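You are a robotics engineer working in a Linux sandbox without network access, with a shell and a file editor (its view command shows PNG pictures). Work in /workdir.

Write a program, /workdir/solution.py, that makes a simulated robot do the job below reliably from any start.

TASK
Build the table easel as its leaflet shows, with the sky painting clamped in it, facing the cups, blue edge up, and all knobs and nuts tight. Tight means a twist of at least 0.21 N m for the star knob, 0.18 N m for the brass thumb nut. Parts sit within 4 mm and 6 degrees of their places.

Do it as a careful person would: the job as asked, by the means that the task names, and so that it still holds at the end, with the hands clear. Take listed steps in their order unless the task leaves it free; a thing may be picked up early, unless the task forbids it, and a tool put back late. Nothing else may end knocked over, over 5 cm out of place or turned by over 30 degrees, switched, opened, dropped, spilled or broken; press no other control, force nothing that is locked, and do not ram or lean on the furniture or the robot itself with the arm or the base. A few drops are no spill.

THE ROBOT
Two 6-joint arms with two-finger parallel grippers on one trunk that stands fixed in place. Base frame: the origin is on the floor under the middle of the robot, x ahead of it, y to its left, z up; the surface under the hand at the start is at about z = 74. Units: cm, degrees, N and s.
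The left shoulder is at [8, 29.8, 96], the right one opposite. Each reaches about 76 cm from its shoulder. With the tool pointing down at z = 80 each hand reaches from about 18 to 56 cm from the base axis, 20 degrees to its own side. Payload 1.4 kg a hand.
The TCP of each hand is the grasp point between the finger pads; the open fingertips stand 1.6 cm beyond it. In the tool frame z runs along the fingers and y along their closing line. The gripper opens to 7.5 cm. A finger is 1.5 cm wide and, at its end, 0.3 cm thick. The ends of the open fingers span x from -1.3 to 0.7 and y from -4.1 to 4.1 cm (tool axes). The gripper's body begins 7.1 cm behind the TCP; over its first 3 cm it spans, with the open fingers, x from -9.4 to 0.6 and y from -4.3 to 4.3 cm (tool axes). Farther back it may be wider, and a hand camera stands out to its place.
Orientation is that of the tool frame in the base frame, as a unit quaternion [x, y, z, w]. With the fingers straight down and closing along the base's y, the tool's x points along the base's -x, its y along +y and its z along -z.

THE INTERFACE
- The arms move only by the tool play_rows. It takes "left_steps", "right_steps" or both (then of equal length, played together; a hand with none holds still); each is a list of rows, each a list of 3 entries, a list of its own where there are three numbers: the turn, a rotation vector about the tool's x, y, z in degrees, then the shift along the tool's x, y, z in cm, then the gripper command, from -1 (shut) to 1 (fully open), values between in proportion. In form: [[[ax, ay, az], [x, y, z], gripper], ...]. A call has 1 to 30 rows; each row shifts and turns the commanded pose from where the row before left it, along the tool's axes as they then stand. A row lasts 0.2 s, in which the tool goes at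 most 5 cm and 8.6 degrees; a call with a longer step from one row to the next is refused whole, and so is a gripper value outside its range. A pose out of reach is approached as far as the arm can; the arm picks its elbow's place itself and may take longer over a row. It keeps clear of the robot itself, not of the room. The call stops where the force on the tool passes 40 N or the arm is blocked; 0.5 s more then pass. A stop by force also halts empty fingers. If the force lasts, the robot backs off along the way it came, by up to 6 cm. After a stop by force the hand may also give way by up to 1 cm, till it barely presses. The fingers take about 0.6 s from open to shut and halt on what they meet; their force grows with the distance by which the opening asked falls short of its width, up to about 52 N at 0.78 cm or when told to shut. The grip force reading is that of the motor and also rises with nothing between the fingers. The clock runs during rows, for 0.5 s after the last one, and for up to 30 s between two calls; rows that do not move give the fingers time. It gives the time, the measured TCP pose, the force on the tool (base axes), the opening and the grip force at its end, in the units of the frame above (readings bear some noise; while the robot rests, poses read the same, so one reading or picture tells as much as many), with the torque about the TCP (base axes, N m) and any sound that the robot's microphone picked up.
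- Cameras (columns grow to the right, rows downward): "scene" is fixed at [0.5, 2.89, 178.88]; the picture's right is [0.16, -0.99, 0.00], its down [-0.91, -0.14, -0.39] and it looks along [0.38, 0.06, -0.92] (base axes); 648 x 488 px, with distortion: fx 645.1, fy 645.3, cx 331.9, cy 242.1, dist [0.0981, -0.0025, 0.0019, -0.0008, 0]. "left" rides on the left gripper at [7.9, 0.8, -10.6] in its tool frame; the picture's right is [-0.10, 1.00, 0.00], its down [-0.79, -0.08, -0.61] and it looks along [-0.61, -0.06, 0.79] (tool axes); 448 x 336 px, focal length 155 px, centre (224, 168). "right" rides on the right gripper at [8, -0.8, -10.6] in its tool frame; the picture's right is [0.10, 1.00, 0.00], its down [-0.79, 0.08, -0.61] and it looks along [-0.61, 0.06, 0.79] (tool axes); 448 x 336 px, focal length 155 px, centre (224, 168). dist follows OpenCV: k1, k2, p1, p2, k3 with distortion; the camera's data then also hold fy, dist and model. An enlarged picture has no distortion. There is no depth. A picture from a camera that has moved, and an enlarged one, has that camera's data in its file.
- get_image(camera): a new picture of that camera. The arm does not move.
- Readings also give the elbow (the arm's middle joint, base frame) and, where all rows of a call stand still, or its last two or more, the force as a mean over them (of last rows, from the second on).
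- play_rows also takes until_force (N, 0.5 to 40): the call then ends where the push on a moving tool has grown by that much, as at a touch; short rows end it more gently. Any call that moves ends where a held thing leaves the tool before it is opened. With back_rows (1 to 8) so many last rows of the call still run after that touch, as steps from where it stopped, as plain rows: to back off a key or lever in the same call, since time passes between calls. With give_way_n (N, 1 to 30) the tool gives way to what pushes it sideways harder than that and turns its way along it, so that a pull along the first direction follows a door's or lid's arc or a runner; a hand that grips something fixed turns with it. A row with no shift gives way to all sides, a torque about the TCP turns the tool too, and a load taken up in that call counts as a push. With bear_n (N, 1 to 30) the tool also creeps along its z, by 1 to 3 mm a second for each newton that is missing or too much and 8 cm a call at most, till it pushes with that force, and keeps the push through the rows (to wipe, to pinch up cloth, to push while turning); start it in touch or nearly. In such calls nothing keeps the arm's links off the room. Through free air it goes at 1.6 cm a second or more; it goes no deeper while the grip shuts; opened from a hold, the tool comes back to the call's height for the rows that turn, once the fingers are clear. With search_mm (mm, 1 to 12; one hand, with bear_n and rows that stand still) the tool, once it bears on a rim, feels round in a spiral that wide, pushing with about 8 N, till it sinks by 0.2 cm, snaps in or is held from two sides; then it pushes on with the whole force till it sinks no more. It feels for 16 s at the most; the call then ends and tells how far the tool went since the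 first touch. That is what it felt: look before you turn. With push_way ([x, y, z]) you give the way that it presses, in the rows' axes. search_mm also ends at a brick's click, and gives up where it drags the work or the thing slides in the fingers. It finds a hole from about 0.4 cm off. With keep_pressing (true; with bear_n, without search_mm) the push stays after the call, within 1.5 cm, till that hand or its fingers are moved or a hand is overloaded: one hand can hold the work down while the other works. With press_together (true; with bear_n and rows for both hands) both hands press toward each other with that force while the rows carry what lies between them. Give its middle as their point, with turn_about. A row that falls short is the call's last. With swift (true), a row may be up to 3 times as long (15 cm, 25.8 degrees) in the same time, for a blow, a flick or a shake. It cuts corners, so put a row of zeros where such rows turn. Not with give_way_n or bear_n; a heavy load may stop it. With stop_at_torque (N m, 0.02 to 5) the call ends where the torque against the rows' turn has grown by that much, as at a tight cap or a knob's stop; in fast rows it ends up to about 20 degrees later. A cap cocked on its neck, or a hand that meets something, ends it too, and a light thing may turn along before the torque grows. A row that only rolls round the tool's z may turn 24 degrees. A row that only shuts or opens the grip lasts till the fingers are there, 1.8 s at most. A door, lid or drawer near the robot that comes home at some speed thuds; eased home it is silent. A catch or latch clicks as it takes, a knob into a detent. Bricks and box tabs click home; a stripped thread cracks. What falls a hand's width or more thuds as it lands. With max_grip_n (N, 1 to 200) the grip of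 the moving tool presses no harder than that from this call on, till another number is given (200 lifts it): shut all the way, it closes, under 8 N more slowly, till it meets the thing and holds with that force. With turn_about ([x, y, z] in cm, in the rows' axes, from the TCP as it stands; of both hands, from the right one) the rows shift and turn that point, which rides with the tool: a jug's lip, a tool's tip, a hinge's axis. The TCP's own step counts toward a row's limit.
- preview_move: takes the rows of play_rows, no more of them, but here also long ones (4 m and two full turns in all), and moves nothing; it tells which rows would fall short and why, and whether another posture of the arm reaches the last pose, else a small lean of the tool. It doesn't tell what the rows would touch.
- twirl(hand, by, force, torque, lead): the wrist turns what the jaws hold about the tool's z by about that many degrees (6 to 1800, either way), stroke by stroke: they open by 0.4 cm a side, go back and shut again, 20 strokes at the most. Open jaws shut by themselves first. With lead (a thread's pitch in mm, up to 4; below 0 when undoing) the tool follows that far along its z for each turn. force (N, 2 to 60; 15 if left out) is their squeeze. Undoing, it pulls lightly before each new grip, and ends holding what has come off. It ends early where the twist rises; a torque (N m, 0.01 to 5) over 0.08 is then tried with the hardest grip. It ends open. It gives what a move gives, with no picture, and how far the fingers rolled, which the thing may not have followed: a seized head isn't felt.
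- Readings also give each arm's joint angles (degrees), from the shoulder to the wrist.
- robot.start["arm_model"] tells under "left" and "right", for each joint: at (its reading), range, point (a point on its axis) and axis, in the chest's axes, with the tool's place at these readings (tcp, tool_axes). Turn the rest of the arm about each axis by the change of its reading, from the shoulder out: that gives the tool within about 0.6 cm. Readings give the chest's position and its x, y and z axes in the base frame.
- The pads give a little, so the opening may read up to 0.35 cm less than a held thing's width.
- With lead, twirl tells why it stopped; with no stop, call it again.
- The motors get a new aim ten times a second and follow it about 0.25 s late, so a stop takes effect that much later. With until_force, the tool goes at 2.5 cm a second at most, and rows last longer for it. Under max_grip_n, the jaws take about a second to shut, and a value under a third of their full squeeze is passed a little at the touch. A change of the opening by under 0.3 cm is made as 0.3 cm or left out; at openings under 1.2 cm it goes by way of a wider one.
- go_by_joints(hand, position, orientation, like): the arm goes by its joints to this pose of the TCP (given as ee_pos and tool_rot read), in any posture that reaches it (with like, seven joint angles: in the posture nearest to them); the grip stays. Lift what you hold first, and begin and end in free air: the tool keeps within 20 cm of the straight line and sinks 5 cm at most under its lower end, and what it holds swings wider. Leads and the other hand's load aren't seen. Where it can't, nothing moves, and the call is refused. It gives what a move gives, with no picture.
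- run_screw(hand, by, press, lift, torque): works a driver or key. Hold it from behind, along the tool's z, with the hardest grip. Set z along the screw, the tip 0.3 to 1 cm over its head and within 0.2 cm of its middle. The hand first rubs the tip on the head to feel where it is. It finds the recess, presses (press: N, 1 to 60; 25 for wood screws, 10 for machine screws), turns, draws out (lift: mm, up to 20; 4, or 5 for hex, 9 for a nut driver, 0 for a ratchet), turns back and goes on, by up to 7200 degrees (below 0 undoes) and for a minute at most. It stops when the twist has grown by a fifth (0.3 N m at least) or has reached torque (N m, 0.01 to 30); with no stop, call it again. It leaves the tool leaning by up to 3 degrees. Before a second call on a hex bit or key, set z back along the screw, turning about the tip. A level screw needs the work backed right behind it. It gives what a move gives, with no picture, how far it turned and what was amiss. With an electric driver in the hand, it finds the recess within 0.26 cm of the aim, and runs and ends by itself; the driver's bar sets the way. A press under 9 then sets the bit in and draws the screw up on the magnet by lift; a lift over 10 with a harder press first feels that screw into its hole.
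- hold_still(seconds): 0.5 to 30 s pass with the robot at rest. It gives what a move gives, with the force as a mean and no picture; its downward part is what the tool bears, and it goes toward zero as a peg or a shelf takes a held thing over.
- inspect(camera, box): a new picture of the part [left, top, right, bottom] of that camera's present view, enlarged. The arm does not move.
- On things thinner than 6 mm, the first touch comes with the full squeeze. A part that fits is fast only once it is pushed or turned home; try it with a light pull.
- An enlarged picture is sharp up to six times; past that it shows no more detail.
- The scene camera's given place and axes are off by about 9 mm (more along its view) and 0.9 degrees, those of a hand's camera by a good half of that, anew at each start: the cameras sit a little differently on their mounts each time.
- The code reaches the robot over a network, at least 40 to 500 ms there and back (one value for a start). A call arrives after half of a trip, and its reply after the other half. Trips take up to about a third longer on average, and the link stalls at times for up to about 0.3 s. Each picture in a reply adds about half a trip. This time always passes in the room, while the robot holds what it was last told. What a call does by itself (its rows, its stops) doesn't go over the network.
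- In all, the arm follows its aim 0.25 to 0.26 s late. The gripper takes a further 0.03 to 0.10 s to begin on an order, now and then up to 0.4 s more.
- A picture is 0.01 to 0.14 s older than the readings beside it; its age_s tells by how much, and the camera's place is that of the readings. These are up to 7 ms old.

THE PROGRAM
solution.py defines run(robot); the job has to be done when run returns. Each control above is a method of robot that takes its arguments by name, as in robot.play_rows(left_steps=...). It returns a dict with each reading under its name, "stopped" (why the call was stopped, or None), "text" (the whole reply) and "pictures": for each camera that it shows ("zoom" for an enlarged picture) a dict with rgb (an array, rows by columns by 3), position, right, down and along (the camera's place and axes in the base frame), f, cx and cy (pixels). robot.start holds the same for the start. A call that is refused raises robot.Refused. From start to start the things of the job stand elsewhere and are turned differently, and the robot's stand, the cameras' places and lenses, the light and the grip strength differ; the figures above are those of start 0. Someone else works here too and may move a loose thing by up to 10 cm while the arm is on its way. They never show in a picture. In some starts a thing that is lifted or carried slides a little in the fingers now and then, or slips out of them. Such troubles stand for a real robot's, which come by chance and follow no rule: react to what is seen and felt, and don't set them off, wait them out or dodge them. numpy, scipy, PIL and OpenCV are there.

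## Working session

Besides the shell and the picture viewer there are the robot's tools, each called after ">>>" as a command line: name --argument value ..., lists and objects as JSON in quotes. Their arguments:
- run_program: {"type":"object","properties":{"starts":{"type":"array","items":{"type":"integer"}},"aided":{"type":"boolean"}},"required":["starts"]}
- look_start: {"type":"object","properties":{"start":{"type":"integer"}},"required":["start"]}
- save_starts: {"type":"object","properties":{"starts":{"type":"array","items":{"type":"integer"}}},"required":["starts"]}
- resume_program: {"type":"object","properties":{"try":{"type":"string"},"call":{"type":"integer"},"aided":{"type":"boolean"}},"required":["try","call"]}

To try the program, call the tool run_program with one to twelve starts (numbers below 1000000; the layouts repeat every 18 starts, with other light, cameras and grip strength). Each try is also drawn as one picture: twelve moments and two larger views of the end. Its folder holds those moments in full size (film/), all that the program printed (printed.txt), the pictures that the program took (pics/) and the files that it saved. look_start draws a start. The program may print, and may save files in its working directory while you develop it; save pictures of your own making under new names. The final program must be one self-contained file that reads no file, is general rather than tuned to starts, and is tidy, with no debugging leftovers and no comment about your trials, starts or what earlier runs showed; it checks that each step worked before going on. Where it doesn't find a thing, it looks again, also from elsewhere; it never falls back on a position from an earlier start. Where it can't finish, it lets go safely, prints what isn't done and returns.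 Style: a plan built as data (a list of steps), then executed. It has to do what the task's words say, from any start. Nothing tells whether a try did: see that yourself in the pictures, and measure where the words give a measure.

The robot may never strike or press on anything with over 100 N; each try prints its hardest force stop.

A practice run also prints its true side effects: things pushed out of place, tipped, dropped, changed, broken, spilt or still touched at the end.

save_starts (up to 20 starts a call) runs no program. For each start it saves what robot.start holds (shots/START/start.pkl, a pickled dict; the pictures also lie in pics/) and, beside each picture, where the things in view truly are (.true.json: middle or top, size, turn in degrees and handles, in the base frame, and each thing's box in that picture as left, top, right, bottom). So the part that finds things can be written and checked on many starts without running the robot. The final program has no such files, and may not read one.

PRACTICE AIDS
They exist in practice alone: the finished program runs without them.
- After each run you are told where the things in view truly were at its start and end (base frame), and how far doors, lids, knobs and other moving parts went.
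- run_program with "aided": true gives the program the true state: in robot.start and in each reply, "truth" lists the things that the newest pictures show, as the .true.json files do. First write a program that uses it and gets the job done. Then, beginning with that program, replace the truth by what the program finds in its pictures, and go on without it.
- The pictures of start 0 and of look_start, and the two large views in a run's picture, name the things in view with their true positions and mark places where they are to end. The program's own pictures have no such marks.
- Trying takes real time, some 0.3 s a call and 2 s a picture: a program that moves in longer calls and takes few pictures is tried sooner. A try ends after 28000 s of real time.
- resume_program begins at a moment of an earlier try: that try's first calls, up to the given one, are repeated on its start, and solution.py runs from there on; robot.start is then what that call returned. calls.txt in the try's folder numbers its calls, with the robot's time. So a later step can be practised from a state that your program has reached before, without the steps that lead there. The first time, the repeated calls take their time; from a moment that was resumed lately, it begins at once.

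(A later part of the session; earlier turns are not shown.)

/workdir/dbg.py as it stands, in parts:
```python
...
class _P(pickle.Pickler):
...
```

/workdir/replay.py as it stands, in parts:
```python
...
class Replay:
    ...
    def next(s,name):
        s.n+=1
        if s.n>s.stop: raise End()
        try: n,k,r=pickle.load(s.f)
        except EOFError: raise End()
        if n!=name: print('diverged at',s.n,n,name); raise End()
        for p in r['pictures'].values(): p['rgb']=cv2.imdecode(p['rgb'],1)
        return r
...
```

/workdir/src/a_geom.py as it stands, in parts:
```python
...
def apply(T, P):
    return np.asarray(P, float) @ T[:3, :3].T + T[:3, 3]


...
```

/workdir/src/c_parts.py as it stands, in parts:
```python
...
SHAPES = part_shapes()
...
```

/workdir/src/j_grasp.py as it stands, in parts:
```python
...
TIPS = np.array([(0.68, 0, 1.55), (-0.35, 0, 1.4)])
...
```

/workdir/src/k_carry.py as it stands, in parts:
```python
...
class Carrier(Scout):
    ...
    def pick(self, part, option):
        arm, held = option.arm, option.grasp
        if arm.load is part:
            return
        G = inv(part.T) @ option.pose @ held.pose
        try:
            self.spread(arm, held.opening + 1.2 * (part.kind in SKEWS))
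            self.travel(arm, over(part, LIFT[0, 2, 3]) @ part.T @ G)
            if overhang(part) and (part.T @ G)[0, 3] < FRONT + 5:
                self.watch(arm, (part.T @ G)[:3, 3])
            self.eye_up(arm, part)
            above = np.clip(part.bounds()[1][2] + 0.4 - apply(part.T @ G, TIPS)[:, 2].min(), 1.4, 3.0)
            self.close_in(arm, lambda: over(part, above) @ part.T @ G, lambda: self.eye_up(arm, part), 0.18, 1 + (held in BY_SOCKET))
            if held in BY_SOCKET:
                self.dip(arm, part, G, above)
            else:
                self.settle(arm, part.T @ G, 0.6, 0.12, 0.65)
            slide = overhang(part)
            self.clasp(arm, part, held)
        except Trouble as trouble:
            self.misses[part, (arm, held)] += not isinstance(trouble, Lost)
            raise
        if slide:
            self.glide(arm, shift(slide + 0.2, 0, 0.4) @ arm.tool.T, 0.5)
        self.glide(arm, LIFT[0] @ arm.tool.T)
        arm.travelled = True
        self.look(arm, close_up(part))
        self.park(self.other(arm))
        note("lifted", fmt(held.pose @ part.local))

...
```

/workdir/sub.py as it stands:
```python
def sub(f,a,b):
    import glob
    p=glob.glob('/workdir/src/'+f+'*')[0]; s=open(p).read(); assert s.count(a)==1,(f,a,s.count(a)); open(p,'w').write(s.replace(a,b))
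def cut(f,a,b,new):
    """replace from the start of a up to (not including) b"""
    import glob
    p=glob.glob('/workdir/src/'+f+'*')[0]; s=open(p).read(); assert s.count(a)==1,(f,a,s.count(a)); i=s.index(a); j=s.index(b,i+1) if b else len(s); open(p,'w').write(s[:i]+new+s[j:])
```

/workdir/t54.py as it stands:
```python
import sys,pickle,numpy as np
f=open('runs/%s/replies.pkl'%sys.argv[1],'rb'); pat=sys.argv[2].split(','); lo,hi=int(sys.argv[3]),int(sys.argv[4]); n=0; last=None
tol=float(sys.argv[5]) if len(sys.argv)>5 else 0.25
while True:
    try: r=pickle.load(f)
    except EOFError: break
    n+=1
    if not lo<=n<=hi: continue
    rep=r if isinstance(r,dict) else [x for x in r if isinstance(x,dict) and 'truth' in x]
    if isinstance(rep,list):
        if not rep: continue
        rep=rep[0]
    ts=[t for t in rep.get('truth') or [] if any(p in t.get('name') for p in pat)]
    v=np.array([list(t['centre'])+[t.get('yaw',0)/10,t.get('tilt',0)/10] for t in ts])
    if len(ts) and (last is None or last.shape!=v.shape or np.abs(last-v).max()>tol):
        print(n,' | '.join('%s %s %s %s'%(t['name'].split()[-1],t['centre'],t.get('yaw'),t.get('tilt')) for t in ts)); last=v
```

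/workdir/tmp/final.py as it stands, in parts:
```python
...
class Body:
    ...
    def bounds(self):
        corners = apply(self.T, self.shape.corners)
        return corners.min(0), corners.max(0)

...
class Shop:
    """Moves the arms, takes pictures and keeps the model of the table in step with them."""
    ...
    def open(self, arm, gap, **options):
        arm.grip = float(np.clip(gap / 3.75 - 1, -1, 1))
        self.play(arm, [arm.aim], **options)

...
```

```bash
cd /workdir && python t54.py 046_start201 "ledge peg,brass thumb nut" 520 910 2>&1 | cut -c1-220 | head -50; grep -v study runs/046_start201/log.txt | awk '/STEP 12 /,/#671/' | cut -c1-170; grep -v study runs/046_start201/log.txt | awk '/#820 choose/,/#888 choose/' | cut -c1-170
```

```text
520 peg [58.3, 33.9, 76.4] 149.0 0 | peg [59.3, 9.6, 76.4] 129.0 0 | nut [34.6, -1.3, 74.7] 0.0 0 | nut [65.7, 2.9, 74.7] -180.0 0
538 peg [58.3, 33.9, 76.4] 149.0 0 | peg [59.3, 9.6, 76.4] 129.0 0 | nut [34.6, -1.3, 74.7] 0.0 0 | nut [65.3, 2.9, 78.4] -180.0 1
541 peg [58.3, 33.9, 76.4] 149.0 0 | peg [59.3, 9.6, 76.4] 129.0 0 | nut [34.6, -1.3, 74.7] 0.0 0 | nut [54.4, 11.8, 79.3] 136.0 2
542 peg [58.3, 33.9, 76.4] 149.0 0 | peg [59.3, 9.6, 76.4] 129.0 0 | nut [34.6, -1.3, 74.7] 0.0 0 | nut [54.6, 11.9, 75.8] 135.0 2
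543 peg [58.3, 33.9, 76.4] 149.0 0 | peg [59.3, 9.6, 76.4] 129.0 0 | nut [34.6, -1.3, 74.7] 0.0 0 | nut [54.3, 11.8, 75.4] 135.0 2
549 peg [58.3, 33.9, 76.4] 149.0 0 | peg [59.3, 9.6, 76.4] 129.0 0 | nut [34.6, -1.3, 74.7] 0.0 0 | nut [54.6, 11.8, 74.8] 135.0 2
642 peg [58.3, 33.9, 76.4] 149.0 0 | peg [57.2, 12.1, 74.7] 33.0 90 | nut [34.6, -1.3, 74.7] 0.0 0 | nut [54.6, 11.8, 74.7] 135.0 0
670 peg [58.2, 33.8, 80.6] 149.0 1 | peg [57.2, 12.1, 74.7] 33.0 90 | nut [34.6, -1.3, 74.7] 0.0 0 | nut [54.6, 11.8, 74.7] 135.0 0
673 peg [54.7, 5.5, 108.6] 127.0 78 | peg [57.2, 12.1, 74.7] 33.0 90 | nut [34.6, -1.3, 74.7] 0.0 0 | nut [54.6, 11.8, 74.7] 135.0 0
674 peg [40.5, 9.1, 81.3] 120.0 91 | peg [57.2, 12.1, 74.7] 33.0 90 | nut [34.6, -1.3, 74.7] 0.0 0 | nut [54.6, 11.8, 74.7] 135.0 0
678 peg [41.1, 9.5, 81.5] 120.0 91 | peg [57.2, 12.1, 74.7] 33.0 90 | nut [34.6, -1.3, 74.7] 0.0 0 | nut [54.6, 11.8, 74.7] 135.0 0
679 peg [41.0, 9.6, 81.2] 120.0 90 | peg [57.2, 12.1, 74.7] 33.0 90 | nut [34.6, -1.3, 74.7] 0.0 0 | nut [54.6, 11.8, 74.7] 135.0 0
684 peg [41.2, 9.9, 81.2] 120.0 90 | peg [57.2, 12.1, 74.7] 33.0 90 | nut [34.6, -1.3, 74.7] 0.0 0 | nut [54.6, 11.8, 74.7] 135.0 0
688 peg [41.0, 9.5, 81.3] 120.0 90 | peg [57.2, 12.1, 74.7] 33.0 90 | nut [34.6, -1.3, 74.7] 0.0 0 | nut [54.6, 11.8, 74.7] 135.0 0
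689 peg [41.9, 9.5, 81.0] 117.0 89 | peg [57.2, 12.1, 74.7] 33.0 90 | nut [34.6, -1.3, 74.7] 0.0 0 | nut [54.6, 11.8, 74.7] 135.0 0
694 peg [41.6, 10.0, 81.5] 122.0 91 | peg [57.2, 12.1, 74.7] 33.0 90 | nut [34.6, -1.3, 74.7] 0.0 0 | nut [54.6, 11.8, 74.7] 135.0 0
700 peg [41.5, 9.6, 81.5] 122.0 91 | peg [57.2, 12.1, 74.7] 33.0 90 | nut [34.6, -1.3, 74.7] 0.0 0 | nut [54.6, 11.8, 74.7] 135.0 0
701 peg [41.5, 9.9, 81.3] 122.0 90 | peg [57.2, 12.1, 74.7] 33.0 90 | nut [34.6, -1.3, 74.7] 0.0 0 | nut [54.6, 11.8, 74.7] 135.0 0
707 peg [42.3, 10.3, 81.3] 121.0 90 | peg [57.2, 12.1, 74.7] 33.0 90 | nut [34.6, -1.3, 74.7] 0.0 0 | nut [54.6, 11.8, 74.7] 135.0 0
711 peg [43.3, 10.8, 81.3] 121.0 90 | peg [57.2, 12.1, 74.7] 33.0 90 | nut [34.6, -1.3, 74.7] 0.0 0 | nut [54.6, 11.8, 74.7] 135.0 0
715 peg [44.0, 11.2, 81.3] 119.0 89 | peg [57.2, 12.1, 74.7] 33.0 90 | nut [34.6, -1.3, 74.7] 0.0 0 | nut [54.6, 11.8, 74.7] 135.0 0
719 peg [43.9, 11.2, 81.2] 124.0 91 | peg [57.2, 12.1, 74.7] 33.0 90 | nut [34.6, -1.3, 74.7] 0.0 0 | nut [54.6, 11.8, 74.7] 135.0 0
780 peg [43.9, 11.2, 81.2] 124.0 91 | peg [57.2, 12.1, 74.7] 33.0 90 | nut [34.6, -1.3, 74.7] 0.0 0 | nut [54.5, 11.9, 78.9] 135.0 0
783 peg [43.9, 11.2, 81.2] 124.0 91 | peg [57.2, 12.1, 74.7] 33.0 90 | nut [34.6, -1.3, 74.7] 0.0 0 | nut [52.9, 0.1, 112.6] 76.0 52
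784 peg [43.9, 11.2, 81.2] 124.0 91 | peg [57.2, 12.1, 74.7] 33.0 90 | nut [34.6, -1.3, 74.7] 0.0 0 | nut [51.3, 29.9, 79.6] 75.0 0
785 peg [43.9, 11.2, 81.2] 124.0 91 | peg [57.2, 12.1, 74.7] 33.0 90 | nut [34.6, -1.3, 74.7] 0.0 0 | nut [51.3, 29.9, 76.0] 75.0 0
786 peg [43.9, 11.2, 81.2] 124.0 91 | peg [57.2, 12.1, 74.7] 33.0 90 | nut [34.6, -1.3, 74.7] 0.0 0 | nut [51.3, 30.0, 75.6] 75.0 1
789 peg [43.9, 11.2, 81.2] 124.0 91 | peg [57.2, 12.1, 74.7] 33.0 90 | nut [34.6, -1.3, 74.7] 0.0 0 | nut [51.3, 29.9, 74.8] 75.0 1
804 peg [43.9, 11.2, 81.2] 124.0 91 | peg [57.2, 12.0, 74.7] 20.0 90 | nut [34.6, -1.3, 74.7] 0.0 0 | nut [51.3, 29.9, 74.7] 75.0 0
805 peg [43.9, 11.2, 81.2] 124.0 91 | peg [57.1, 12.1, 78.7] 44.0 90 | nut [34.6, -1.3, 74.7] 0.0 0 | nut [51.3, 29.9, 74.7] 75.0 0
808 peg [43.9, 11.2, 81.2] 124.0 91 | peg [53.2, -4.7, 89.8] 23.0 101 | nut [34.6, -1.3, 74.7] 0.0 0 | nut [51.3, 29.9, 74.7] 75.0 0
809 peg [43.9, 11.2, 81.2] 124.0 91 | peg [48.6, -3.0, 79.1] 90.0 90 | nut [34.6, -1.3, 74.7] 0.0 0 | nut [51.3, 29.9, 74.7] 75.0 0
810 peg [43.9, 11.2, 81.2] 124.0 91 | peg [48.7, -3.1, 75.4] 89.0 90 | nut [34.6, -1.3, 74.7] 0.0 0 | nut [51.3, 29.9, 74.7] 75.0 0
811 peg [43.9, 11.2, 81.2] 124.0 91 | peg [48.5, -3.0, 74.9] 91.0 90 | nut [34.6, -1.3, 74.7] 0.0 0 | nut [51.3, 29.9, 74.7] 75.0 0
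814 peg [43.9, 11.2, 81.2] 124.0 91 | peg [48.9, -3.0, 75.4] 85.0 91 | nut [34.6, -1.3, 74.7] 0.0 0 | nut [51.3, 29.9, 74.7] 75.0 0
817 peg [43.9, 11.2, 81.2] 124.0 91 | peg [48.9, -3.1, 74.7] 85.0 91 | nut [34.6, -1.3, 74.7] 0.0 0 | nut [51.3, 29.9, 74.7] 75.0 0
818 peg [43.9, 11.2, 81.2] 124.0 91 | peg [48.9, -3.0, 74.7] 89.0 90 | nut [34.6, -1.3, 74.7] 0.0 0 | nut [51.3, 29.9, 74.7] 75.0 0
834 peg [43.9, 11.2, 81.2] 124.0 91 | peg [48.8, -2.8, 78.7] 91.0 90 | nut [34.6, -1.3, 74.7] 0.0 0 | nut [51.3, 29.9, 74.7] 75.0 0
837 peg [43.9, 11.2, 81.2] 124.0 91 | peg [55.4, 31.6, 121.1] -10.0 115 | nut [34.6, -1.3, 74.7] 0.0 0 | nut [51.3, 29.9, 74.7] 75.0 0
838 peg [43.9, 11.2, 81.2] 124.0 91 | peg [5.5, 62.1, 106.3] -123.0 78 | nut [34.6, -1.3, 74.7] 0.0 0 | nut [51.3, 29.9, 74.7] 75.0 0
856 peg [43.9, 11.2, 81.2] 124.0 91 | peg [61.8, 33.7, 121.6] 6.0 123 | nut [34.6, -1.3, 74.7] 0.0 0 | nut [51.3, 29.9, 74.7] 75.0 0
857 peg [43.9, 11.2, 81.2] 124.0 91 | peg [52.2, -3.1, 79.8] 94.0 90 | nut [34.6, -1.3, 74.7] 0.0 0 | nut [51.3, 29.9, 74.7] 75.0 0
858 peg [43.9, 11.2, 81.2] 124.0 91 | peg [51.7, -3.1, 79.1] 97.0 89 | nut [34.6, -1.3, 74.7] 0.0 0 | nut [51.3, 29.9, 74.7] 75.0 0
859 peg [43.9, 11.2, 81.2] 124.0 91 | peg [51.6, -3.1, 75.5] 97.0 89 | nut [34.6, -1.3, 74.7] 0.0 0 | nut [51.3, 29.9, 74.7] 75.0 0
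862 peg [43.9, 11.2, 81.2] 124.0 91 | peg [51.7, -3.2, 74.7] 91.0 90 | nut [34.6, -1.3, 74.7] 0.0 0 | nut [51.3, 29.9, 74.7] 75.0 0
905 peg [43.9, 11.2, 81.2] 124.0 91 | peg [51.5, -3.0, 78.7] 91.0 90 | nut [34.6, -1.3, 74.7] 0.0 0 | nut [51.3, 29.9, 74.7] 75.0 0
908 peg [43.9, 11.2, 81.2] 124.0 91 | peg [33.9, -0.8, 134.7] -63.0 99 | nut [34.6, -1.3, 74.7] 0.0 0 | nut [51.3, 29.9, 74.7] 75.0 0
909 peg [43.9, 11.2, 81.2] 124.0 91 | peg [35.3, 17.8, 81.4] -61.0 89 | nut [34.6, -1.3, 74.7] 0.0 0 | nut [51.3, 29.9, 74.7] 75.0 0
1386 #633 STEP 12 mount right peg cpu 190 real 1611
1386 #633 choose peg 7.8 left 0
1396 #634   play r 30  [ 12.69 -56.07 104.67] F [-0.5, 2.6, -3.3] M [-0.01, 0.03, 0.01] gap 3.71 
1398 #635   play r 4  [  7.86 -60.34 107.61] F [0.5, 3.9, -2.7] M [-0.01, 0.04, -0.01] gap 3.71 
1399 #636   play l 1  [34.86 16.92 91.39] F [0.7, 1.1, 0.2] M [0.0, 0.0, -0.01] gap 2.61 
1406 #637   play l 30  [58.63  8.63 96.31] F [2.6, -2.7, 1.3] M [0.03, 0.0, 0.03] gap 2.61 
1408 #638   play l 5  [59.01  9.34 83.73] F [2.7, -4.2, 0.3] M [0.02, 0.0, 0.03] gap 2.61 
1412 #641   play l 14  [58.99  9.39 81.32] F [5.4, -3.9, -0.6] M [-0.02, -0.01, 0.01] gap 2.61 
1415 #642   play l 10  [58.88  9.01 81.14] F [3.9, -2.6, -0.5] M [0.04, 0.04, 0.0] gap 2.61 
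1415 #644 seek peg 0.20588235294117646 0.47540983606557374
1415 #644 align [0.19 0.73 0.16] [0.2 0.1 0.3]
1419 #645   play l 10  [58.32  9.28 81.35] F [0.5, 0.2, -1.0] M [0.01, 0.01, -0.01] gap 2.61 
1422 #646   play l 10  [58.21  9.31 81.12] F [1.9, -2.2, -0.1] M [-0.02, -0.01, -0.02] gap 2.61 
1426 #647   play l 15  [58.15  9.29 78.82] F [5.0, -3.4, -1.6] M [0.05, 0.05, 0.08] gap 2.9 
1429 #648   play l 10  [58.35  9.38 79.24] F [-5.9, 4.1, 0.2] M [-0.03, -0.05, 0.03] gap 2.9 
1431 #649   play l 10  [58.21  9.41 79.  ] F [1.7, -1.1, -0.2] M [0.03, 0.03, -0.02] gap 2.9 
1432 #650   play l 1 {'max_grip_n': 200} [58.21  9.41 78.99] F [0.5, 0.7, -1.4] M [0.01, 0.01, 0.0] gap 0.0 
1434 #651   play l 1  [58.21  9.41 78.99] F [-0.1, -0.1, 0.0] M [0.01, 0.03, -0.01] gap 2.81 
1436 #652   play l 6  [56.84  7.96 82.11] F [4.3, -3.0, -2.0] M [0.01, 0.03, 0.0] gap 2.81 
1436 #652 TROUBLE mount the fingers did not close on the peg 
1436 #652 choose peg 7.6 left 2
1439 #653   play l 5  [56.02  7.16 83.94] F [-1.1, 2.1, -1.4] M [-0.02, 0.0, -0.04] gap 2.81 
1440 #654   play l 1  [56.03  7.15 83.96] F [-0.6, 0.6, -0.7] M [-0.02, -0.02, -0.01] gap 2.81 
1447 #655   play l 30  [ 57.03  25.47 103.07] F [-5.2, 0.1, -1.8] M [0.06, 0.01, -0.01] gap 2.81 
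1451 #656   play l 17  [58.07 34.24 83.55] F [0.9, 1.1, 0.8] M [0.0, 0.04, -0.01] gap 2.81 
1455 #659   play l 14  [58.23 33.99 81.17] F [-6.9, -0.7, 0.6] M [0.04, 0.02, 0.0] gap 2.81 
1458 #660   play l 10  [58.13 34.16 80.49] F [3.6, 1.3, -0.4] M [-0.04, 0.04, 0.0] gap 2.81 
1461 #661   play l 10  [58.46 34.22 80.81] F [1.8, 0.8, -0.2] M [-0.02, -0.01, 0.01] gap 2.81 
1461 #663 align [ 0.08 -0.17 -0.08] [0.  0.2 0.1]
1464 #664   play l 10  [58.4  34.12 80.75] F [-3.4, -1.2, -0.4] M [-0.01, -0.05, -0.02] gap 2.81 
1468 #665   play l 15  [58.28 34.28 78.41] F [-3.2, -0.9, 0.7] M [0.04, 0.01, 0.05] gap 2.81 
1471 #666   play l 10  [58.08 34.09 78.3 ] F [4.3, 2.0, -1.2] M [0.0, 0.02, -0.03] gap 2.81 
1474 #667   play l 10  [58.37 34.19 78.61] F [2.1, 0.8, 0.0] M [0.0, 0.04, 0.01] gap 2.81 
1475 #668   play l 1 {'max_grip_n': 200} [58.35 34.22 78.6 ] F [-1.2, -1.4, -0.1] M [-0.03, 0.01, -0.02] gap 1.25 
1477 #669   play l 7  [58.21 34.25 82.86] F [-0.3, 1.1, -1.9] M [0.02, -0.08, 0.0] gap 1.25 
1477 #671 lifted [-0.05  0.02  0.06] [0.3 0.8 0. ]
1808 #820 choose peg 14.5 left 9
1811 #821   play l 1  [47.13 -3.64 80.57] F [0.3, 0.6, -1.5] M [-0.03, -0.04, 0.03] gap 2.73 
1812 #822   play l 4  [46.66 -3.58 80.88] F [-0.3, -0.3, -1.6] M [0.0, 0.02, -0.03] gap 2.73 
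1817 #825   play l 14  [46.88 -3.75 78.17] F [1.9, -1.2, 0.3] M [0.0, 0.0, 0.02] gap 2.73 
1819 #826   play l 10  [46.79 -3.66 78.02] F [2.5, -3.3, -0.6] M [0.01, 0.02, 0.03] gap 2.73 
1819 #828 align [ 0.12 -0.06 -0.14] [-0.1  0.2  0.2]
1823 #829   play l 10  [46.98 -3.73 77.87] F [1.4, -1.3, 0.4] M [0.01, -0.01, 0.03] gap 2.73 
1827 #830   play l 14  [46.92 -3.56 76.48] F [-2.9, 3.1, 0.7] M [0.0, 0.02, 0.01] gap 2.73 
1829 #831   play l 10  [46.95 -3.56 76.41] F [1.8, -2.6, -0.3] M [0.01, 0.0, 0.02] gap 2.73 
1830 #832   play l 1 {'max_grip_n': 200} [46.93 -3.51 76.34] F [-0.8, 1.8, 1.7] M [0.0, 0.01, 0.01] gap 1.25 
1833 #833   play l 7  [46.89 -3.51 80.45] F [2.4, -3.2, -2.5] M [0.0, -0.01, 0.01] gap 1.25 
1833 #835 lifted [ 0.   -0.13 -0.  ] [-1.  0. -0.]
1833 #835 TROUBLE mount there is no free way for the left arm 
1844 #836   play l 30  [ 53.45  30.76 121.72] F [-1.1, -0.6, -1.0] M [-0.01, -0.07, 0.05] gap 1.25 
1851 #837   play l 28  [  5.13  60.92 108.35] F [1.4, -2.3, -3.6] M [0.08, 0.01, 0.02] gap 1.25 
1858 #844   play r 15  [ 31.44 -44.37  96.14] F [-3.4, 0.5, -1.2] M [0.02, 0.01, -0.05] gap 3.71 
1862 #846   play r 13  [ 33.05 -30.47  94.72] F [3.5, -0.3, 0.8] M [-0.02, 0.0, -0.07] gap 3.71 
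1865 #848   play r 11  [ 42.34 -22.09  96.81] F [-5.1, -0.9, -1.5] M [0.02, -0.01, 0.04] gap 3.71 
1869 #850   play r 13  [31.98 -3.52 94.8 ] F [0.8, -0.6, 1.3] M [-0.02, -0.05, 0.04] gap 3.71 
1874 #852   play r 16  [38.24 -2.68 95.79] F [-3.5, -2.5, -2.3] M [0.0, 0.01, 0.02] gap 3.71 
1880 #854   play r 26  [  8.54 -60.82 107.94] F [0.6, -2.4, 3.3] M [-0.01, 0.0, -0.03] gap 3.71 
1880 #854 shift peg left -1 [53.7 -3.  74.7] [-69.3 -69.3  69.3]
1897 #855   play l 30  [ 59.71  33.13 122.04] F [-3.5, 0.5, -3.7] M [0.01, 0.01, -0.04] gap 1.25 
1904 #856   play l 30  [50.19 -3.76 81.45] F [-3.3, 3.2, 1.3] M [0.01, -0.02, 0.02] gap 1.25 
1905 #857   play l 1  [49.7  -3.83 80.79] F [-0.7, 1.6, 0.2] M [-0.01, 0.02, -0.04] gap 1.25 
1909 #858   play l 15  [49.67 -3.78 77.16] F [0.0, -0.7, -0.2] M [0.03, 0.06, -0.01] gap 1.25 
1909 #860 align [-0.02 -0.05  0.17] [-0.1  0.7  0.4]
1912 #861   play l 8  [49.71 -3.84 76.33] F [-4.3, 5.0, 1.1] M [0.0, 0.04, 0.01] gap 1.25 
1914 #862   play l 1  [49.75 -3.83 76.38] F [-0.8, 0.2, 0.7] M [0.04, -0.01, 0.0] gap 2.75 
1916 #863   play l 7  [47.62 -3.93 79.46] F [3.6, -2.3, -1.6] M [-0.03, 0.03, -0.06] gap 2.75 
1916 #865 TROUBLE mount no hand can bring the peg to its seat 
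1916 #865 TROUBLE mount no hand can bring the peg to its seat 
1916 #865 TROUBLE mount no hand can bring the peg to its seat 
1953 #866   play l 30  [ 24.55  55.93 112.84] F [1.5, 1.4, 3.1] M [-0.02, -0.03, -0.03] gap 2.75 
1956 #867   play l 10  [  4.75  60.57 108.6 ] F [-0.3, 0.2, 1.6] M [-0.1, -0.01, 0.03] gap 2.75 
1963 #874   play l 15  [31.08 45.04 96.01] F [1.6, 1.7, 1.5] M [-0.04, 0.01, 0.04] gap 2.75 
1970 #876   play l 27  [31.07  2.42 94.91] F [-0.1, 1.0, 1.8] M [0.03, 0.05, -0.04] gap 2.75 
1974 #878   play l 16  [37.94  1.57 96.23] F [1.1, -0.9, 1.6] M [0.01, 0.03, 0.01] gap 2.75 
1982 #880   play l 30  [ 22.86  58.56 108.01] F [1.9, 1.7, 2.6] M [0.01, -0.01, 0.02] gap 2.75 
1984 #881   play l 6  [  6.01  60.99 108.21] F [0.2, 3.5, 3.7] M [-0.06, 0.03, 0.03] gap 2.75 
1988 #882   play r 15  [ 31.71 -44.5   96.33] F [-0.7, 0.2, 0.1] M [-0.02, -0.06, -0.03] gap 3.71 
1991 #884   play r 13  [ 32.88 -30.44  94.4 ] F [0.3, -1.8, -0.4] M [-0.04, 0.01, -0.01] gap 3.71 
1995 #886   play r 11  [ 42.31 -21.88  96.92] F [-4.6, -1.9, -1.8] M [0.06, -0.01, 0.04] gap 3.71 
2001 #888   play r 24  [  7.82 -60.06 107.17] F [1.1, -3.0, 2.0] M [0.02, 0.04, 0.02] gap 3.71 
2001 #888 choose peg 14.4 left 9
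```

```bash
cd /workdir && sleep 100; cat tmp/fk.txt | cut -c1-140; python - <<'E'
from sub import *
sub('k_', "above = np.clip(part.bounds()[1][2] + 0.4 - apply(part.T @ G, TIPS)[:, 2].min(), 1.4, 3.0)",
          "above = np.clip(part.bounds()[1][2] + (0.8 if part.kind == \"peg\" else 0.4) - apply(part.T @ G, TIPS)[:, 2].min(), 1.4, 3.0)")
E
pgrep -f fake.py
```

```text
19669
19714
19715
19716
19717
```

```bash
cd /workdir && while pgrep -f fake.py >/dev/null; do sleep 5; done; cat tmp/fk.txt | cut -c1-140; for r in 045_start180 046_start201 046_start204; do echo $r; grep "watch\|STEP 1[0-4]" runs/$r/log.txt | head -12| cut -c1-120; done
```

```text
The easel is built.
== 0 85s sim 937 pics 246 calls 327
  43 #15 watch 1.2 [29.66  9.14 89.81] [-82.5 107.5  38.5] [  9.04 -27.03  12.19]
 520 #200 watch 0.9 [53.04  4.67 88.58] [-97.5  97.5  45.5] [ 12.68 -19.17   9.83]
 585 #218 watch 1.42 [33.91  2.42 91.54] [-147.9   61.3   46.6] [  5.61 -25.83  16.2 ]
 644 #235 watch 1.08 [40.91 -4.95 96.28] [-20.9 158.8   3.7] [ -9.92 -18.94  22.44]
 701 #250 TROUBLE mount there is no free way for the left arm 
 822 #292 watch 0.95 [32.29  3.36 94.29] [ -59.8 -144.5  -13.3] [ -7.14 -15.1   26.12]
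The easel is built.
== 3 101s sim 1176 pics 258 calls 398
 829 #297 watch 1.27 [54.19  3.78 88.66] [-82.5 107.5  38.5] [  7.33 -21.79   9.83]
 892 #315 watch 1.51 [51.57  0.11 93.77] [-82.5 107.5  38.5] [ 11.14 -33.12  14.94]
 963 #332 watch 1.36 [50.59  5.47 88.29] [-66.7 115.6  31.1] [  1.15 -18.35   7.86]
1033 #350 watch 1.58 [44.79  3.04 92.62] [-66.7 115.6  31.1] [  1.78 -28.45  12.19]
The easel is built.
== 6 77s sim 816 pics 203 calls 280
 482 #185 watch 1.15 [56.71 -8.96 90.94] [-97.5  97.5  45.5] [ 15.74 -23.75  12.21]
 540 #200 watch 1.38 [50.52 -9.92 93.7 ] [-82.5 107.5  38.5] [ 11.1  -33.12  14.97]
 706 #246 watch 0.43 [32.95 20.01 86.53] [  65.3 -157.7    5.7] [-7.79  6.58 17.21]
The easel is built.
== 12 71s sim 877 pics 222 calls 312
 573 #222 watch 1.38 [57.89 -1.42 91.01] [-82.5 107.5  38.5] [  9.01 -27.06  12.15]
 635 #240 watch 1.51 [53.5   0.13 93.75] [-82.5 107.5  38.5] [ 11.04 -33.17  14.89]
 694 #257 watch 1.5 [57.2  -2.   92.61] [-82.5 107.5  38.5] [  9.01 -27.06  12.15]
 764 #276 watch 1.58 [46.75  3.09 92.61] [-66.7 115.6  31.1] [  1.7  -28.47  12.15]
045_start180
 116 #28 watch 1.45 [ 11.37 -13.91  97.18] [-157.2   65.1   27.7] [  2.68 -27.19  26.41]
 987 #401 STEP 10 mount right upright cpu 171 real 1182
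1058 #434 STEP 11 mount left upright cpu 176 real 1238
1136 #472 STEP 12 mount right peg cpu 183 real 1298
1222 #512 STEP 13 mount left peg cpu 192 real 1366
1270 #529 watch 1.26 [34.1  -1.52 93.21] [ -59.8 -144.5  -13.3] [ -7.39 -15.14  26.02]
1317 #556 STEP 14 mount ledge cpu 200 real 1450
2648 #1194 watch 0.84 [31.93 29.26 88.31] [  40.3 -150.3    8.9] [-2.97 16.47 26.1 ]
2723 #1228 watch 1.31 [  7.62 -14.31  90.81] [-145.6   84.    25.7] [ -3.47 -22.14  21.42]
2778 #1251 watch 1.61 [53.39 -3.66 84.13] [-113.4 -113.4  -25.1] [11.35 -2.27 22.16]
046_start201
1222 #552 STEP 10 mount right upright cpu 179 real 1447
1259 #565 watch 1.32 [48.1 -3.4 94.8] [-41.5 155.1   7.3] [ -4.53 -20.73  22.6 ]
1296 #589 STEP 11 mount left upright cpu 184 real 1517
1338 #602 watch 1.66 [42.18  0.61 99.91] [-41.5 155.1   7.3] [ -5.56 -25.4   27.71]
1386 #633 STEP 12 mount right peg cpu 190 real 1611
1568 #722 STEP 13 mount left peg cpu 205 real 1817
2058 #908 watch 1.22 [31.46  7.89 89.64] [ -78.7 -136.3  -17.5] [ -8.58 -10.43  21.04]
2107 #936 STEP 14 mount ledge cpu 321 real 2361
046_start204
 866 #407 STEP 10 mount right upright cpu 140 real 1057
 902 #420 watch 1.02 [48.35 -2.36 86.93] [-41.5 155.1   7.3] [ -2.96 -13.51  14.45]
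 942 #449 STEP 11 mount left upright cpu 146 real 1150
 984 #462 watch 1.41 [42.29 -5.17 99.93] [-41.5 155.1   7.3] [ -5.61 -25.66  27.46]
1052 #508 STEP 12 mount right peg cpu 155 real 1293
1103 #526 watch 1.1 [ 41.95 -11.14  96.51] [-20.9 158.8   3.7] [ -9.84 -19.04  22.4 ]
1240 #608 STEP 13 mount left peg cpu 175 real 1548
1285 #625 watch 0.42 [38.48 23.91 87.8 ] [-22.8 173.5   1. ] [-7.57  8.52 16.44]
1335 #659 STEP 14 mount ledge cpu 187 real 1659
2276 #1164 watch 0.53 [30.92 27.15 83.96] [  40.3 -150.3    8.9] [-2.24 13.4  20.99]
2397 #1239 watch 1.16 [ 50.44 -11.72  96.26] [-128.8  -98.8  -28.6] [15.53 -8.1  33.72]
```

```bash
cd /workdir && grep -v study tmp/fake0/log.txt | awk '/STEP 13 /,/STEP 14 /' | cut -c1-150 | head -60; cat src/f_plan.py
```

```text
 673 #242 STEP 13 mount left peg cpu 56
 673 #242 choose peg 7.5 left 2
 679 #243   play r 26  [  6.   -60.77 107.91] F [-1.1, -0.4, -0.1] M [0.01, -0.03, -0.02] gap 4.35 
 680 #244   play l 1  [36.97  9.03 85.1 ] F [-0.5, 0.5, -1.1] M [0.02, 0.04, -0.04] gap 2.8 
 687 #245   play l 30  [ 48.64  19.94 105.27] F [-0.5, 0.5, -1.1] M [0.02, 0.04, -0.04] gap 2.8 
 691 #246   play l 16  [27.29 42.17 82.99] F [-0.5, 0.5, -1.1] M [0.02, 0.04, -0.04] gap 2.8 
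 694 #247   play l 14  [27.29 42.17 80.69] F [-0.5, 0.5, -1.1] M [0.02, 0.04, -0.04] gap 2.8 
 694 #247 align [0. 0. 0.] [-0.  0. -0.]
 698 #248   play l 15  [27.29 42.17 78.49] F [-0.5, 0.5, -1.1] M [0.02, 0.04, -0.04] gap 2.8 
 699 #249   play l 1 {'max_grip_n': 200} [27.29 42.17 78.49] F [-0.5, 0.5, -1.1] M [0.02, 0.04, -0.04] gap 1.4 
 701 #250   play l 7  [27.29 42.17 82.99] F [-0.5, 0.5, -1.1] M [0.02, 0.04, -0.04] gap 1.4 
 701 #250 lifted [0. 0. 0.] [0. 0. 0.]
 701 #250 TROUBLE mount there is no free way for the left arm 
 703 #251   play l 7  [21.32 33.09 82.99] F [-0.5, 0.5, -1.1] M [0.02, 0.04, -0.04] gap 1.4 
 707 #252   play l 15  [21.32 33.09 79.49] F [-0.5, 0.5, -1.1] M [0.02, 0.04, -0.04] gap 1.4 
 707 #252 align [-0. -0. -0.] [0. 0. 0.]
 710 #253   play l 8  [21.32 33.09 78.34] F [-0.5, 0.5, -1.1] M [0.02, 0.04, -0.04] gap 1.4 
 711 #254   play l 1  [21.32 33.09 78.34] F [-0.5, 0.5, -1.1] M [0.02, 0.04, -0.04] gap 2.7 
 713 #255   play l 7  [25.19 34.12 78.34] F [-0.5, 0.5, -1.1] M [0.02, 0.04, -0.04] gap 2.7 
 713 #255 choose peg 7.4 left 2
 714 #256   play l 1  [25.19 34.12 78.34] F [-0.5, 0.5, -1.1] M [0.02, 0.04, -0.04] gap 2.8 
 717 #257   play l 13  [21.32 33.09 82.99] F [-0.5, 0.5, -1.1] M [0.02, 0.04, -0.04] gap 2.8 
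 721 #258   play l 14  [21.32 33.09 80.69] F [-0.5, 0.5, -1.1] M [0.02, 0.04, -0.04] gap 2.8 
 721 #258 align [ 0.  0. -0.] [ 0.  0. -0.]
 725 #259   play l 15  [21.32 33.09 78.49] F [-0.5, 0.5, -1.1] M [0.02, 0.04, -0.04] gap 2.8 
 726 #260   play l 1 {'max_grip_n': 200} [21.32 33.09 78.49] F [-0.5, 0.5, -1.1] M [0.02, 0.04, -0.04] gap 1.4 
 728 #261   play l 7  [21.32 33.09 82.99] F [-0.5, 0.5, -1.1] M [0.02, 0.04, -0.04] gap 1.4 
 728 #261 lifted [0. 0. 0.] [0. 0. 0.]
 728 #261 TROUBLE mount there is no free way for the left arm 
 733 #262   play l 21  [  6.    60.77 107.91] F [-0.5, 0.5, -1.1] M [0.02, 0.04, -0.04] gap 1.4 
 737 #263   play r 15  [ 31. -45.  96.] F [-1.1, -0.4, -0.1] M [0.01, -0.03, -0.02] gap 4.35 
 740 #264   play r 13  [ 33. -30.  95.] F [-1.1, -0.4, -0.1] M [0.01, -0.03, -0.02] gap 4.35 
 743 #265   play r 11  [ 42. -22.  97.] F [-1.1, -0.4, -0.1] M [0.01, -0.03, -0.02] gap 4.35 
 746 #266   play r 12  [31. -3. 95.] F [-1.1, -0.4, -0.1] M [0.01, -0.03, -0.02] gap 4.35 
 750 #267   play r 16  [38. -2. 96.] F [-1.1, -0.4, -0.1] M [0.01, -0.03, -0.02] gap 4.35 
 756 #268   play r 27  [  6.   -60.77 107.91] F [-1.1, -0.4, -0.1] M [0.01, -0.03, -0.02] gap 4.35 
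 761 #269   play l 21  [21.32 33.09 82.99] F [-0.5, 0.5, -1.1] M [0.02, 0.04, -0.04] gap 1.4 
 765 #270   play l 15  [21.32 33.09 79.49] F [-0.5, 0.5, -1.1] M [0.02, 0.04, -0.04] gap 1.4 
 765 #270 align [-0.  0.  0.] [-0.  0.  0.]
 768 #271   play l 8  [21.32 33.09 78.34] F [-0.5, 0.5, -1.1] M [0.02, 0.04, -0.04] gap 1.4 
 769 #272   play l 1  [21.32 33.09 78.34] F [-0.5, 0.5, -1.1] M [0.02, 0.04, -0.04] gap 2.7 
 771 #273   play l 7  [25.19 34.12 78.34] F [-0.5, 0.5, -1.1] M [0.02, 0.04, -0.04] gap 2.7 
 771 #273 choose peg 7.4 left 2
 772 #274   play l 1  [25.19 34.12 78.34] F [-0.5, 0.5, -1.1] M [0.02, 0.04, -0.04] gap 2.8 
 775 #275   play l 13  [21.32 33.09 82.99] F [-0.5, 0.5, -1.1] M [0.02, 0.04, -0.04] gap 2.8 
 779 #276   play l 14  [21.32 33.09 80.69] F [-0.5, 0.5, -1.1] M [0.02, 0.04, -0.04] gap 2.8 
 779 #276 align [ 0.  0. -0.] [-0.  0. -0.]
 783 #277   play l 15  [21.32 33.09 78.49] F [-0.5, 0.5, -1.1] M [0.02, 0.04, -0.04] gap 2.8 
 784 #278   play l 1 {'max_grip_n': 200} [21.32 33.09 78.49] F [-0.5, 0.5, -1.1] M [0.02, 0.04, -0.04] gap 1.4 
 786 #279   play l 7  [21.32 33.09 82.99] F [-0.5, 0.5, -1.1] M [0.02, 0.04, -0.04] gap 1.4 
 786 #279 lifted [0. 0. 0.] [0. 0. 0.]
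 786 #279 TROUBLE mount there is no free way for the left arm 
 788 #280   play l 5  [21.33 30.   82.99] F [-0.5, 0.5, -1.1] M [0.02, 0.04, -0.04] gap 1.4 
 791 #281   play l 15  [21.33 30.   79.48] F [-0.5, 0.5, -1.1] M [0.02, 0.04, -0.04] gap 1.4 
 791 #281 align [-0.  0.  0.] [-0. -0.  0.]
 794 #282   play l 8  [21.33 30.   78.34] F [-0.5, 0.5, -1.1] M [0.02, 0.04, -0.04] gap 1.4 
 795 #283   play l 1  [21.33 30.   78.34] F [-0.5, 0.5, -1.1] M [0.02, 0.04, -0.04] gap 2.7 
 797 #284   play l 7  [21.33 30.   82.34] F [-0.5, 0.5, -1.1] M [0.02, 0.04, -0.04] gap 2.7 
 797 #284 choose peg 7.4 left 2
 798 #285   play l 1  [21.33 30.   82.34] F [-0.5, 0.5, -1.1] M [0.02, 0.04, -0.04] gap 2.8 


# ---------------------------------------------------------------- finding a way for an arm

JOINT_PACE = np.array([1.0, 1.0, 0.8, 0.5, 0.45, 0.3])


def between(a, b, step=3.0):
    n = max(1, math.ceil(np.abs((b - a) * JOINT_PACE).max() / step))
    return [a + (b - a) * (k + 1) / n for k in range(n)]


def line_of(A, B, cm=1.5, degrees=5.0):
    """Poses on the straight way from A to B, without A."""
    far, angle = gap_between(A, B)
    n = max(1, math.ceil(far / cm), math.ceil(angle / degrees))
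    return [blend(A, B, (k + 1) / n) for k in range(n)]


def find_way(arm, goal, obstacles, rng, margin):
    """Postures that lead from the present one to the goal and keep the margin, or as much of it as the ends do."""
    start, gap = arm.q, max(arm.gap, 3.75 * (1 + arm.grip) if arm.load is None else 0)
    load = np.zeros((0, 3)) if arm.load is None else apply(arm.load.local, arm.load.shape.cloud(1.0))
    ends = [(q, arm.room([q], gap, obstacles, load) - 0.25) for q in (start, goal)]

    def free(a, b):
        qs = np.array(between(a, b, 1.0))
        grown = [room + (margin - 0.4) / 10 * np.maximum(0, np.abs((qs - end) * JOINT_PACE).max(1) - 2) for end, room in ends]
        needs = np.minimum(margin, np.min(grown, 0)).round(1)
        tested = (needs < 1.1) | (np.arange(len(qs))[::-1] % 3 == 0)
        for need in np.unique(needs[tested])[::-1]:
            some = qs[tested & (needs == need)]
            if any(arm.room(some[k::3], gap, obstacles, load) < need for k in range(min(3, len(some)))):
                return False
        return True

    def shortened(way):
        short = [way[0]]
        while len(way) > 1:
            k = next((k for k in range(len(way) - 1, 1, -1) if free(way[0], way[k])), 1)
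            way = way[k:]
            short.append(way[0])
        return short

    def eased(q):
        """Postures that raise the hand or draw it back, and from which the way to q is free."""
        T = forward(arm.side, q)
        plain = [shift(z=h) @ T for h in (4, 9, 16)] + [shift(z=h) @ T @ shift(z=-6) for h in (0, 6)]
        for ways in (plain, [shift(*rng.uniform((-6, -6, 0), (6, 6, 12))) @ T for _ in range(25)]):
            found = [p for p in inverse(arm.side, np.array(ways)) if slack(p) > 2 and free(q, p)]
            if found:
                break
        return found[:5]

    if free(start, goal):
        return [start, goal]
    trees = [[[q]] + [[q, p] for p in eased(q)] for q in (start, goal)]
    pairs = sorted(itertools.product(*trees), key=lambda pair: pair[0][-1][1] + pair[0][-1][2] + pair[1][-1][1] + pair[1][-1][2])
    for a, b in pairs[:6]:
        if free(a[-1], b[-1]):
            return shortened(a + b[::-1])
    for trial in range(300):
        wide = min(1.0, 0.3 + trial / 100)
        q = start + (goal - start) * rng.random() + rng.normal(size=6) * wide * (35, 30, 30, 35, 35, 40) - (0, 12, 12, 0, 0, 0)
        q = np.clip(q, LIMITS[:, 0] + 4, LIMITS[:, 1] - 4)
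        if slack(q) < 3 or arm.room([q], gap, obstacles, load) < margin:
            continue
        joined = []
        for tree in trees:
            near = sorted(tree, key=lambda way: np.linalg.norm((way[-1] - q) * JOINT_PACE))[:2]
            way = next((way + [q] for way in near if free(way[-1], q)), None)
            if way:
                tree.append(way)
                joined.append(way)
        if len(joined) == 2:
            return shortened(joined[0] + joined[1][-2::-1])
    return None
```

```bash
cd /workdir && grep -v "study\|  play\|align" tmp/fake0/log.txt | awk '/STEP 13 /,/STEP 14 /' | cut -c1-150 | head -30; cat > hook.py <<'E'
_wt = Shop.way_to
def way_to(self, arm, T):
    w = _wt(self, arm, T)
    if w is None and arm.load is not None:
        import pickle
        _P(open('/workdir/tmp/noway.pkl', 'wb')).dump((self, arm.side, T)); print('dumped'); raise SystemExit
    return w
Shop.way_to = way_to
_P.persistent_id = lambda self, o: next((k for k, s in SHAPES.items() if s is o), None) if isinstance(o, Shape) else ("robot" if type(o).__name__ in ("Fake", "Rec") else None)
E
OMP_NUM_THREADS=1 UPTO=13 python fake.py 0; rm hook.py; sed -n 60,125p src/e_arm.py
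```

```text
 673 #242 STEP 13 mount left peg cpu 56
 673 #242 choose peg 7.5 left 2
 701 #250 lifted [0. 0. 0.] [0. 0. 0.]
 701 #250 TROUBLE mount there is no free way for the left arm 
 713 #255 choose peg 7.4 left 2
 728 #261 lifted [0. 0. 0.] [0. 0. 0.]
 728 #261 TROUBLE mount there is no free way for the left arm 
 771 #273 choose peg 7.4 left 2
 786 #279 lifted [0. 0. 0.] [0. 0. 0.]
 786 #279 TROUBLE mount there is no free way for the left arm 
 797 #284 choose peg 7.4 left 2
 810 #290 lifted [0. 0. 0.] [0. 0. 0.]
 822 #292 watch 0.95 [32.29  3.36 94.29] [ -59.8 -144.5  -13.3] [ -7.14 -15.1   26.12]
 829 #293 seen 3.8 [-0.   0.   3.8] [ 0.  0. -0.] [36. 14. 74.] [  0.   0. -70.]
 832 #294 seen 2.95 [-0.    0.    2.95] [-0.  0. -0.] [36. 14. 74.] [  0.   0. -70.]
 838 #295 entry [0. 0.] 1.8 1.8000508305348208 [-0.   0.   1.8] [-0.  0.  0.]
 838 #295 seen 1.8 [-0.   0.   1.8] [-0.  0.  0.] [36. 14. 74.] [  0.   0. -70.]
 843 #296 down 0.5 [-0.   0.   0.5] [-0.  0.  0.]
 843 #296 seen 0.5 [-0.   0.   0.5] [-0.  0.  0.] [36. 14. 74.] [  0.   0. -70.]
 849 #297 down -0.2 [-0.  -0.  -0.2] [ 0. -0. -0.]
 849 #297 seen -0.2 [-0.  -0.  -0.2] [ 0. -0. -0.] [36. 14. 74.] [  0.   0. -70.]
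 852 #299 seated left peg [ 0.   0.  -0.2] [-0. -0. 90.] 1.0 1.0 []
 852 #299 STEP 14 mount ledge cpu 83
dumped
    def update(self):
        F = links(self.side, self.q)
        self.tool.local = self.tool_of(F)
        for way, finger in zip((-1, 1), self.fingers):
            finger.local = shift(y=way * self.gap / 2)
        for limb, frame in zip(self.limbs, F):
            limb.local = frame

    def joints_for(self, T, rounds=2):
        """The joint readings with which the tool is truly at T."""
        aim, q = T, inverse(self.side, T)
        for _ in range(rounds):
            aim = aim @ inv(self.tool_of(links(self.side, q))) @ T
            q = inverse(self.side, aim)
        return q

    def outline(self, gap):
        """Points on the hand in the tool's axes, and the room that each of them wants."""
        fingers = np.vstack([FINGER_CLOUDS[way] + (0, way * gap / 2, 0) for way in (-1, 1)])
        return np.vstack([fingers, self.hand_cloud]), np.r_[0.06 * (1.55 - fingers[:, 2]), np.full(len(self.hand_cloud), 0.5)]

    def room(self, qs, gap, obstacles, load=np.zeros((0, 3)), floor=TABLE, own=True):
        """The least clearance (cm) of the arm, and of points that it carries, over these postures; own: from the robot too."""
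        points, pad = self.outline(gap)
        pad = np.r_[pad, np.zeros(len(load)), np.full(sum(map(len, LIMB_CLOUDS.values())), 0.5)]
        clouds, least = [], 9.0
        for q in qs:
            F = links(self.side, q)
            hand = apply(self.tool_of(F), np.vstack([points, load]))
            clouds += [hand] + [apply(F[i], cloud) for i, cloud in LIMB_CLOUDS.items()]
            if own and hand[:, 0].min() < FRONT + 5:
                least = min(least, STAND.distance(apply(F[6], points)).min() - 0.55)
            for i in range(3 * own):
                least = min(least, 2 * LIMBS[i].distance(apply(inv(F[i]), hand[len(points) - len(self.hand_cloud)::3])).min() + 0.3)
        return min(least, clearance(np.vstack(clouds), obstacles, np.tile(pad, len(qs)), floor))


def distances(P, obstacles):
    """How far each point keeps from the obstacles; from 3.5 cm on, all is one."""
    d = np.full(len(P), 3.5)
    low, high = P.min(0) - 3.5, P.max(0) + 3.5
    for body in obstacles:
        lo, hi = body.bounds()
        if np.all(lo < high) and np.all(hi > low):
            near = np.flatnonzero(P[:, 2] < hi[2] + 3.5)
            for k in (0, 1):
                near = near[np.abs(P[near, k] - (lo[k] + hi[k]) / 2) < (hi[k] - lo[k]) / 2 + 3.5]
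            if len(near):
                d[near] = np.minimum(d[near], body.shape.distance(apply(inv(body.T), P[near])))
    return d


def clearance(P, obstacles, pad=0.0, floor=TABLE):
    """How far the points keep from the floor level and the obstacles, less their pads."""
    return float((np.minimum(distances(P, obstacles), P[:, 2] - floor) - pad).min())


class Doubt:
    """The joint covariance of all that is estimated: poses of bodies and errors of arms."""

    def __init__(self):
        self.spans, self.P = {}, np.zeros((0, 0))

    def reset(self, key, basis):
        if key not in self.spans:
            self.spans[key] = slice(len(self.P), len(self.P) + len(basis))
```

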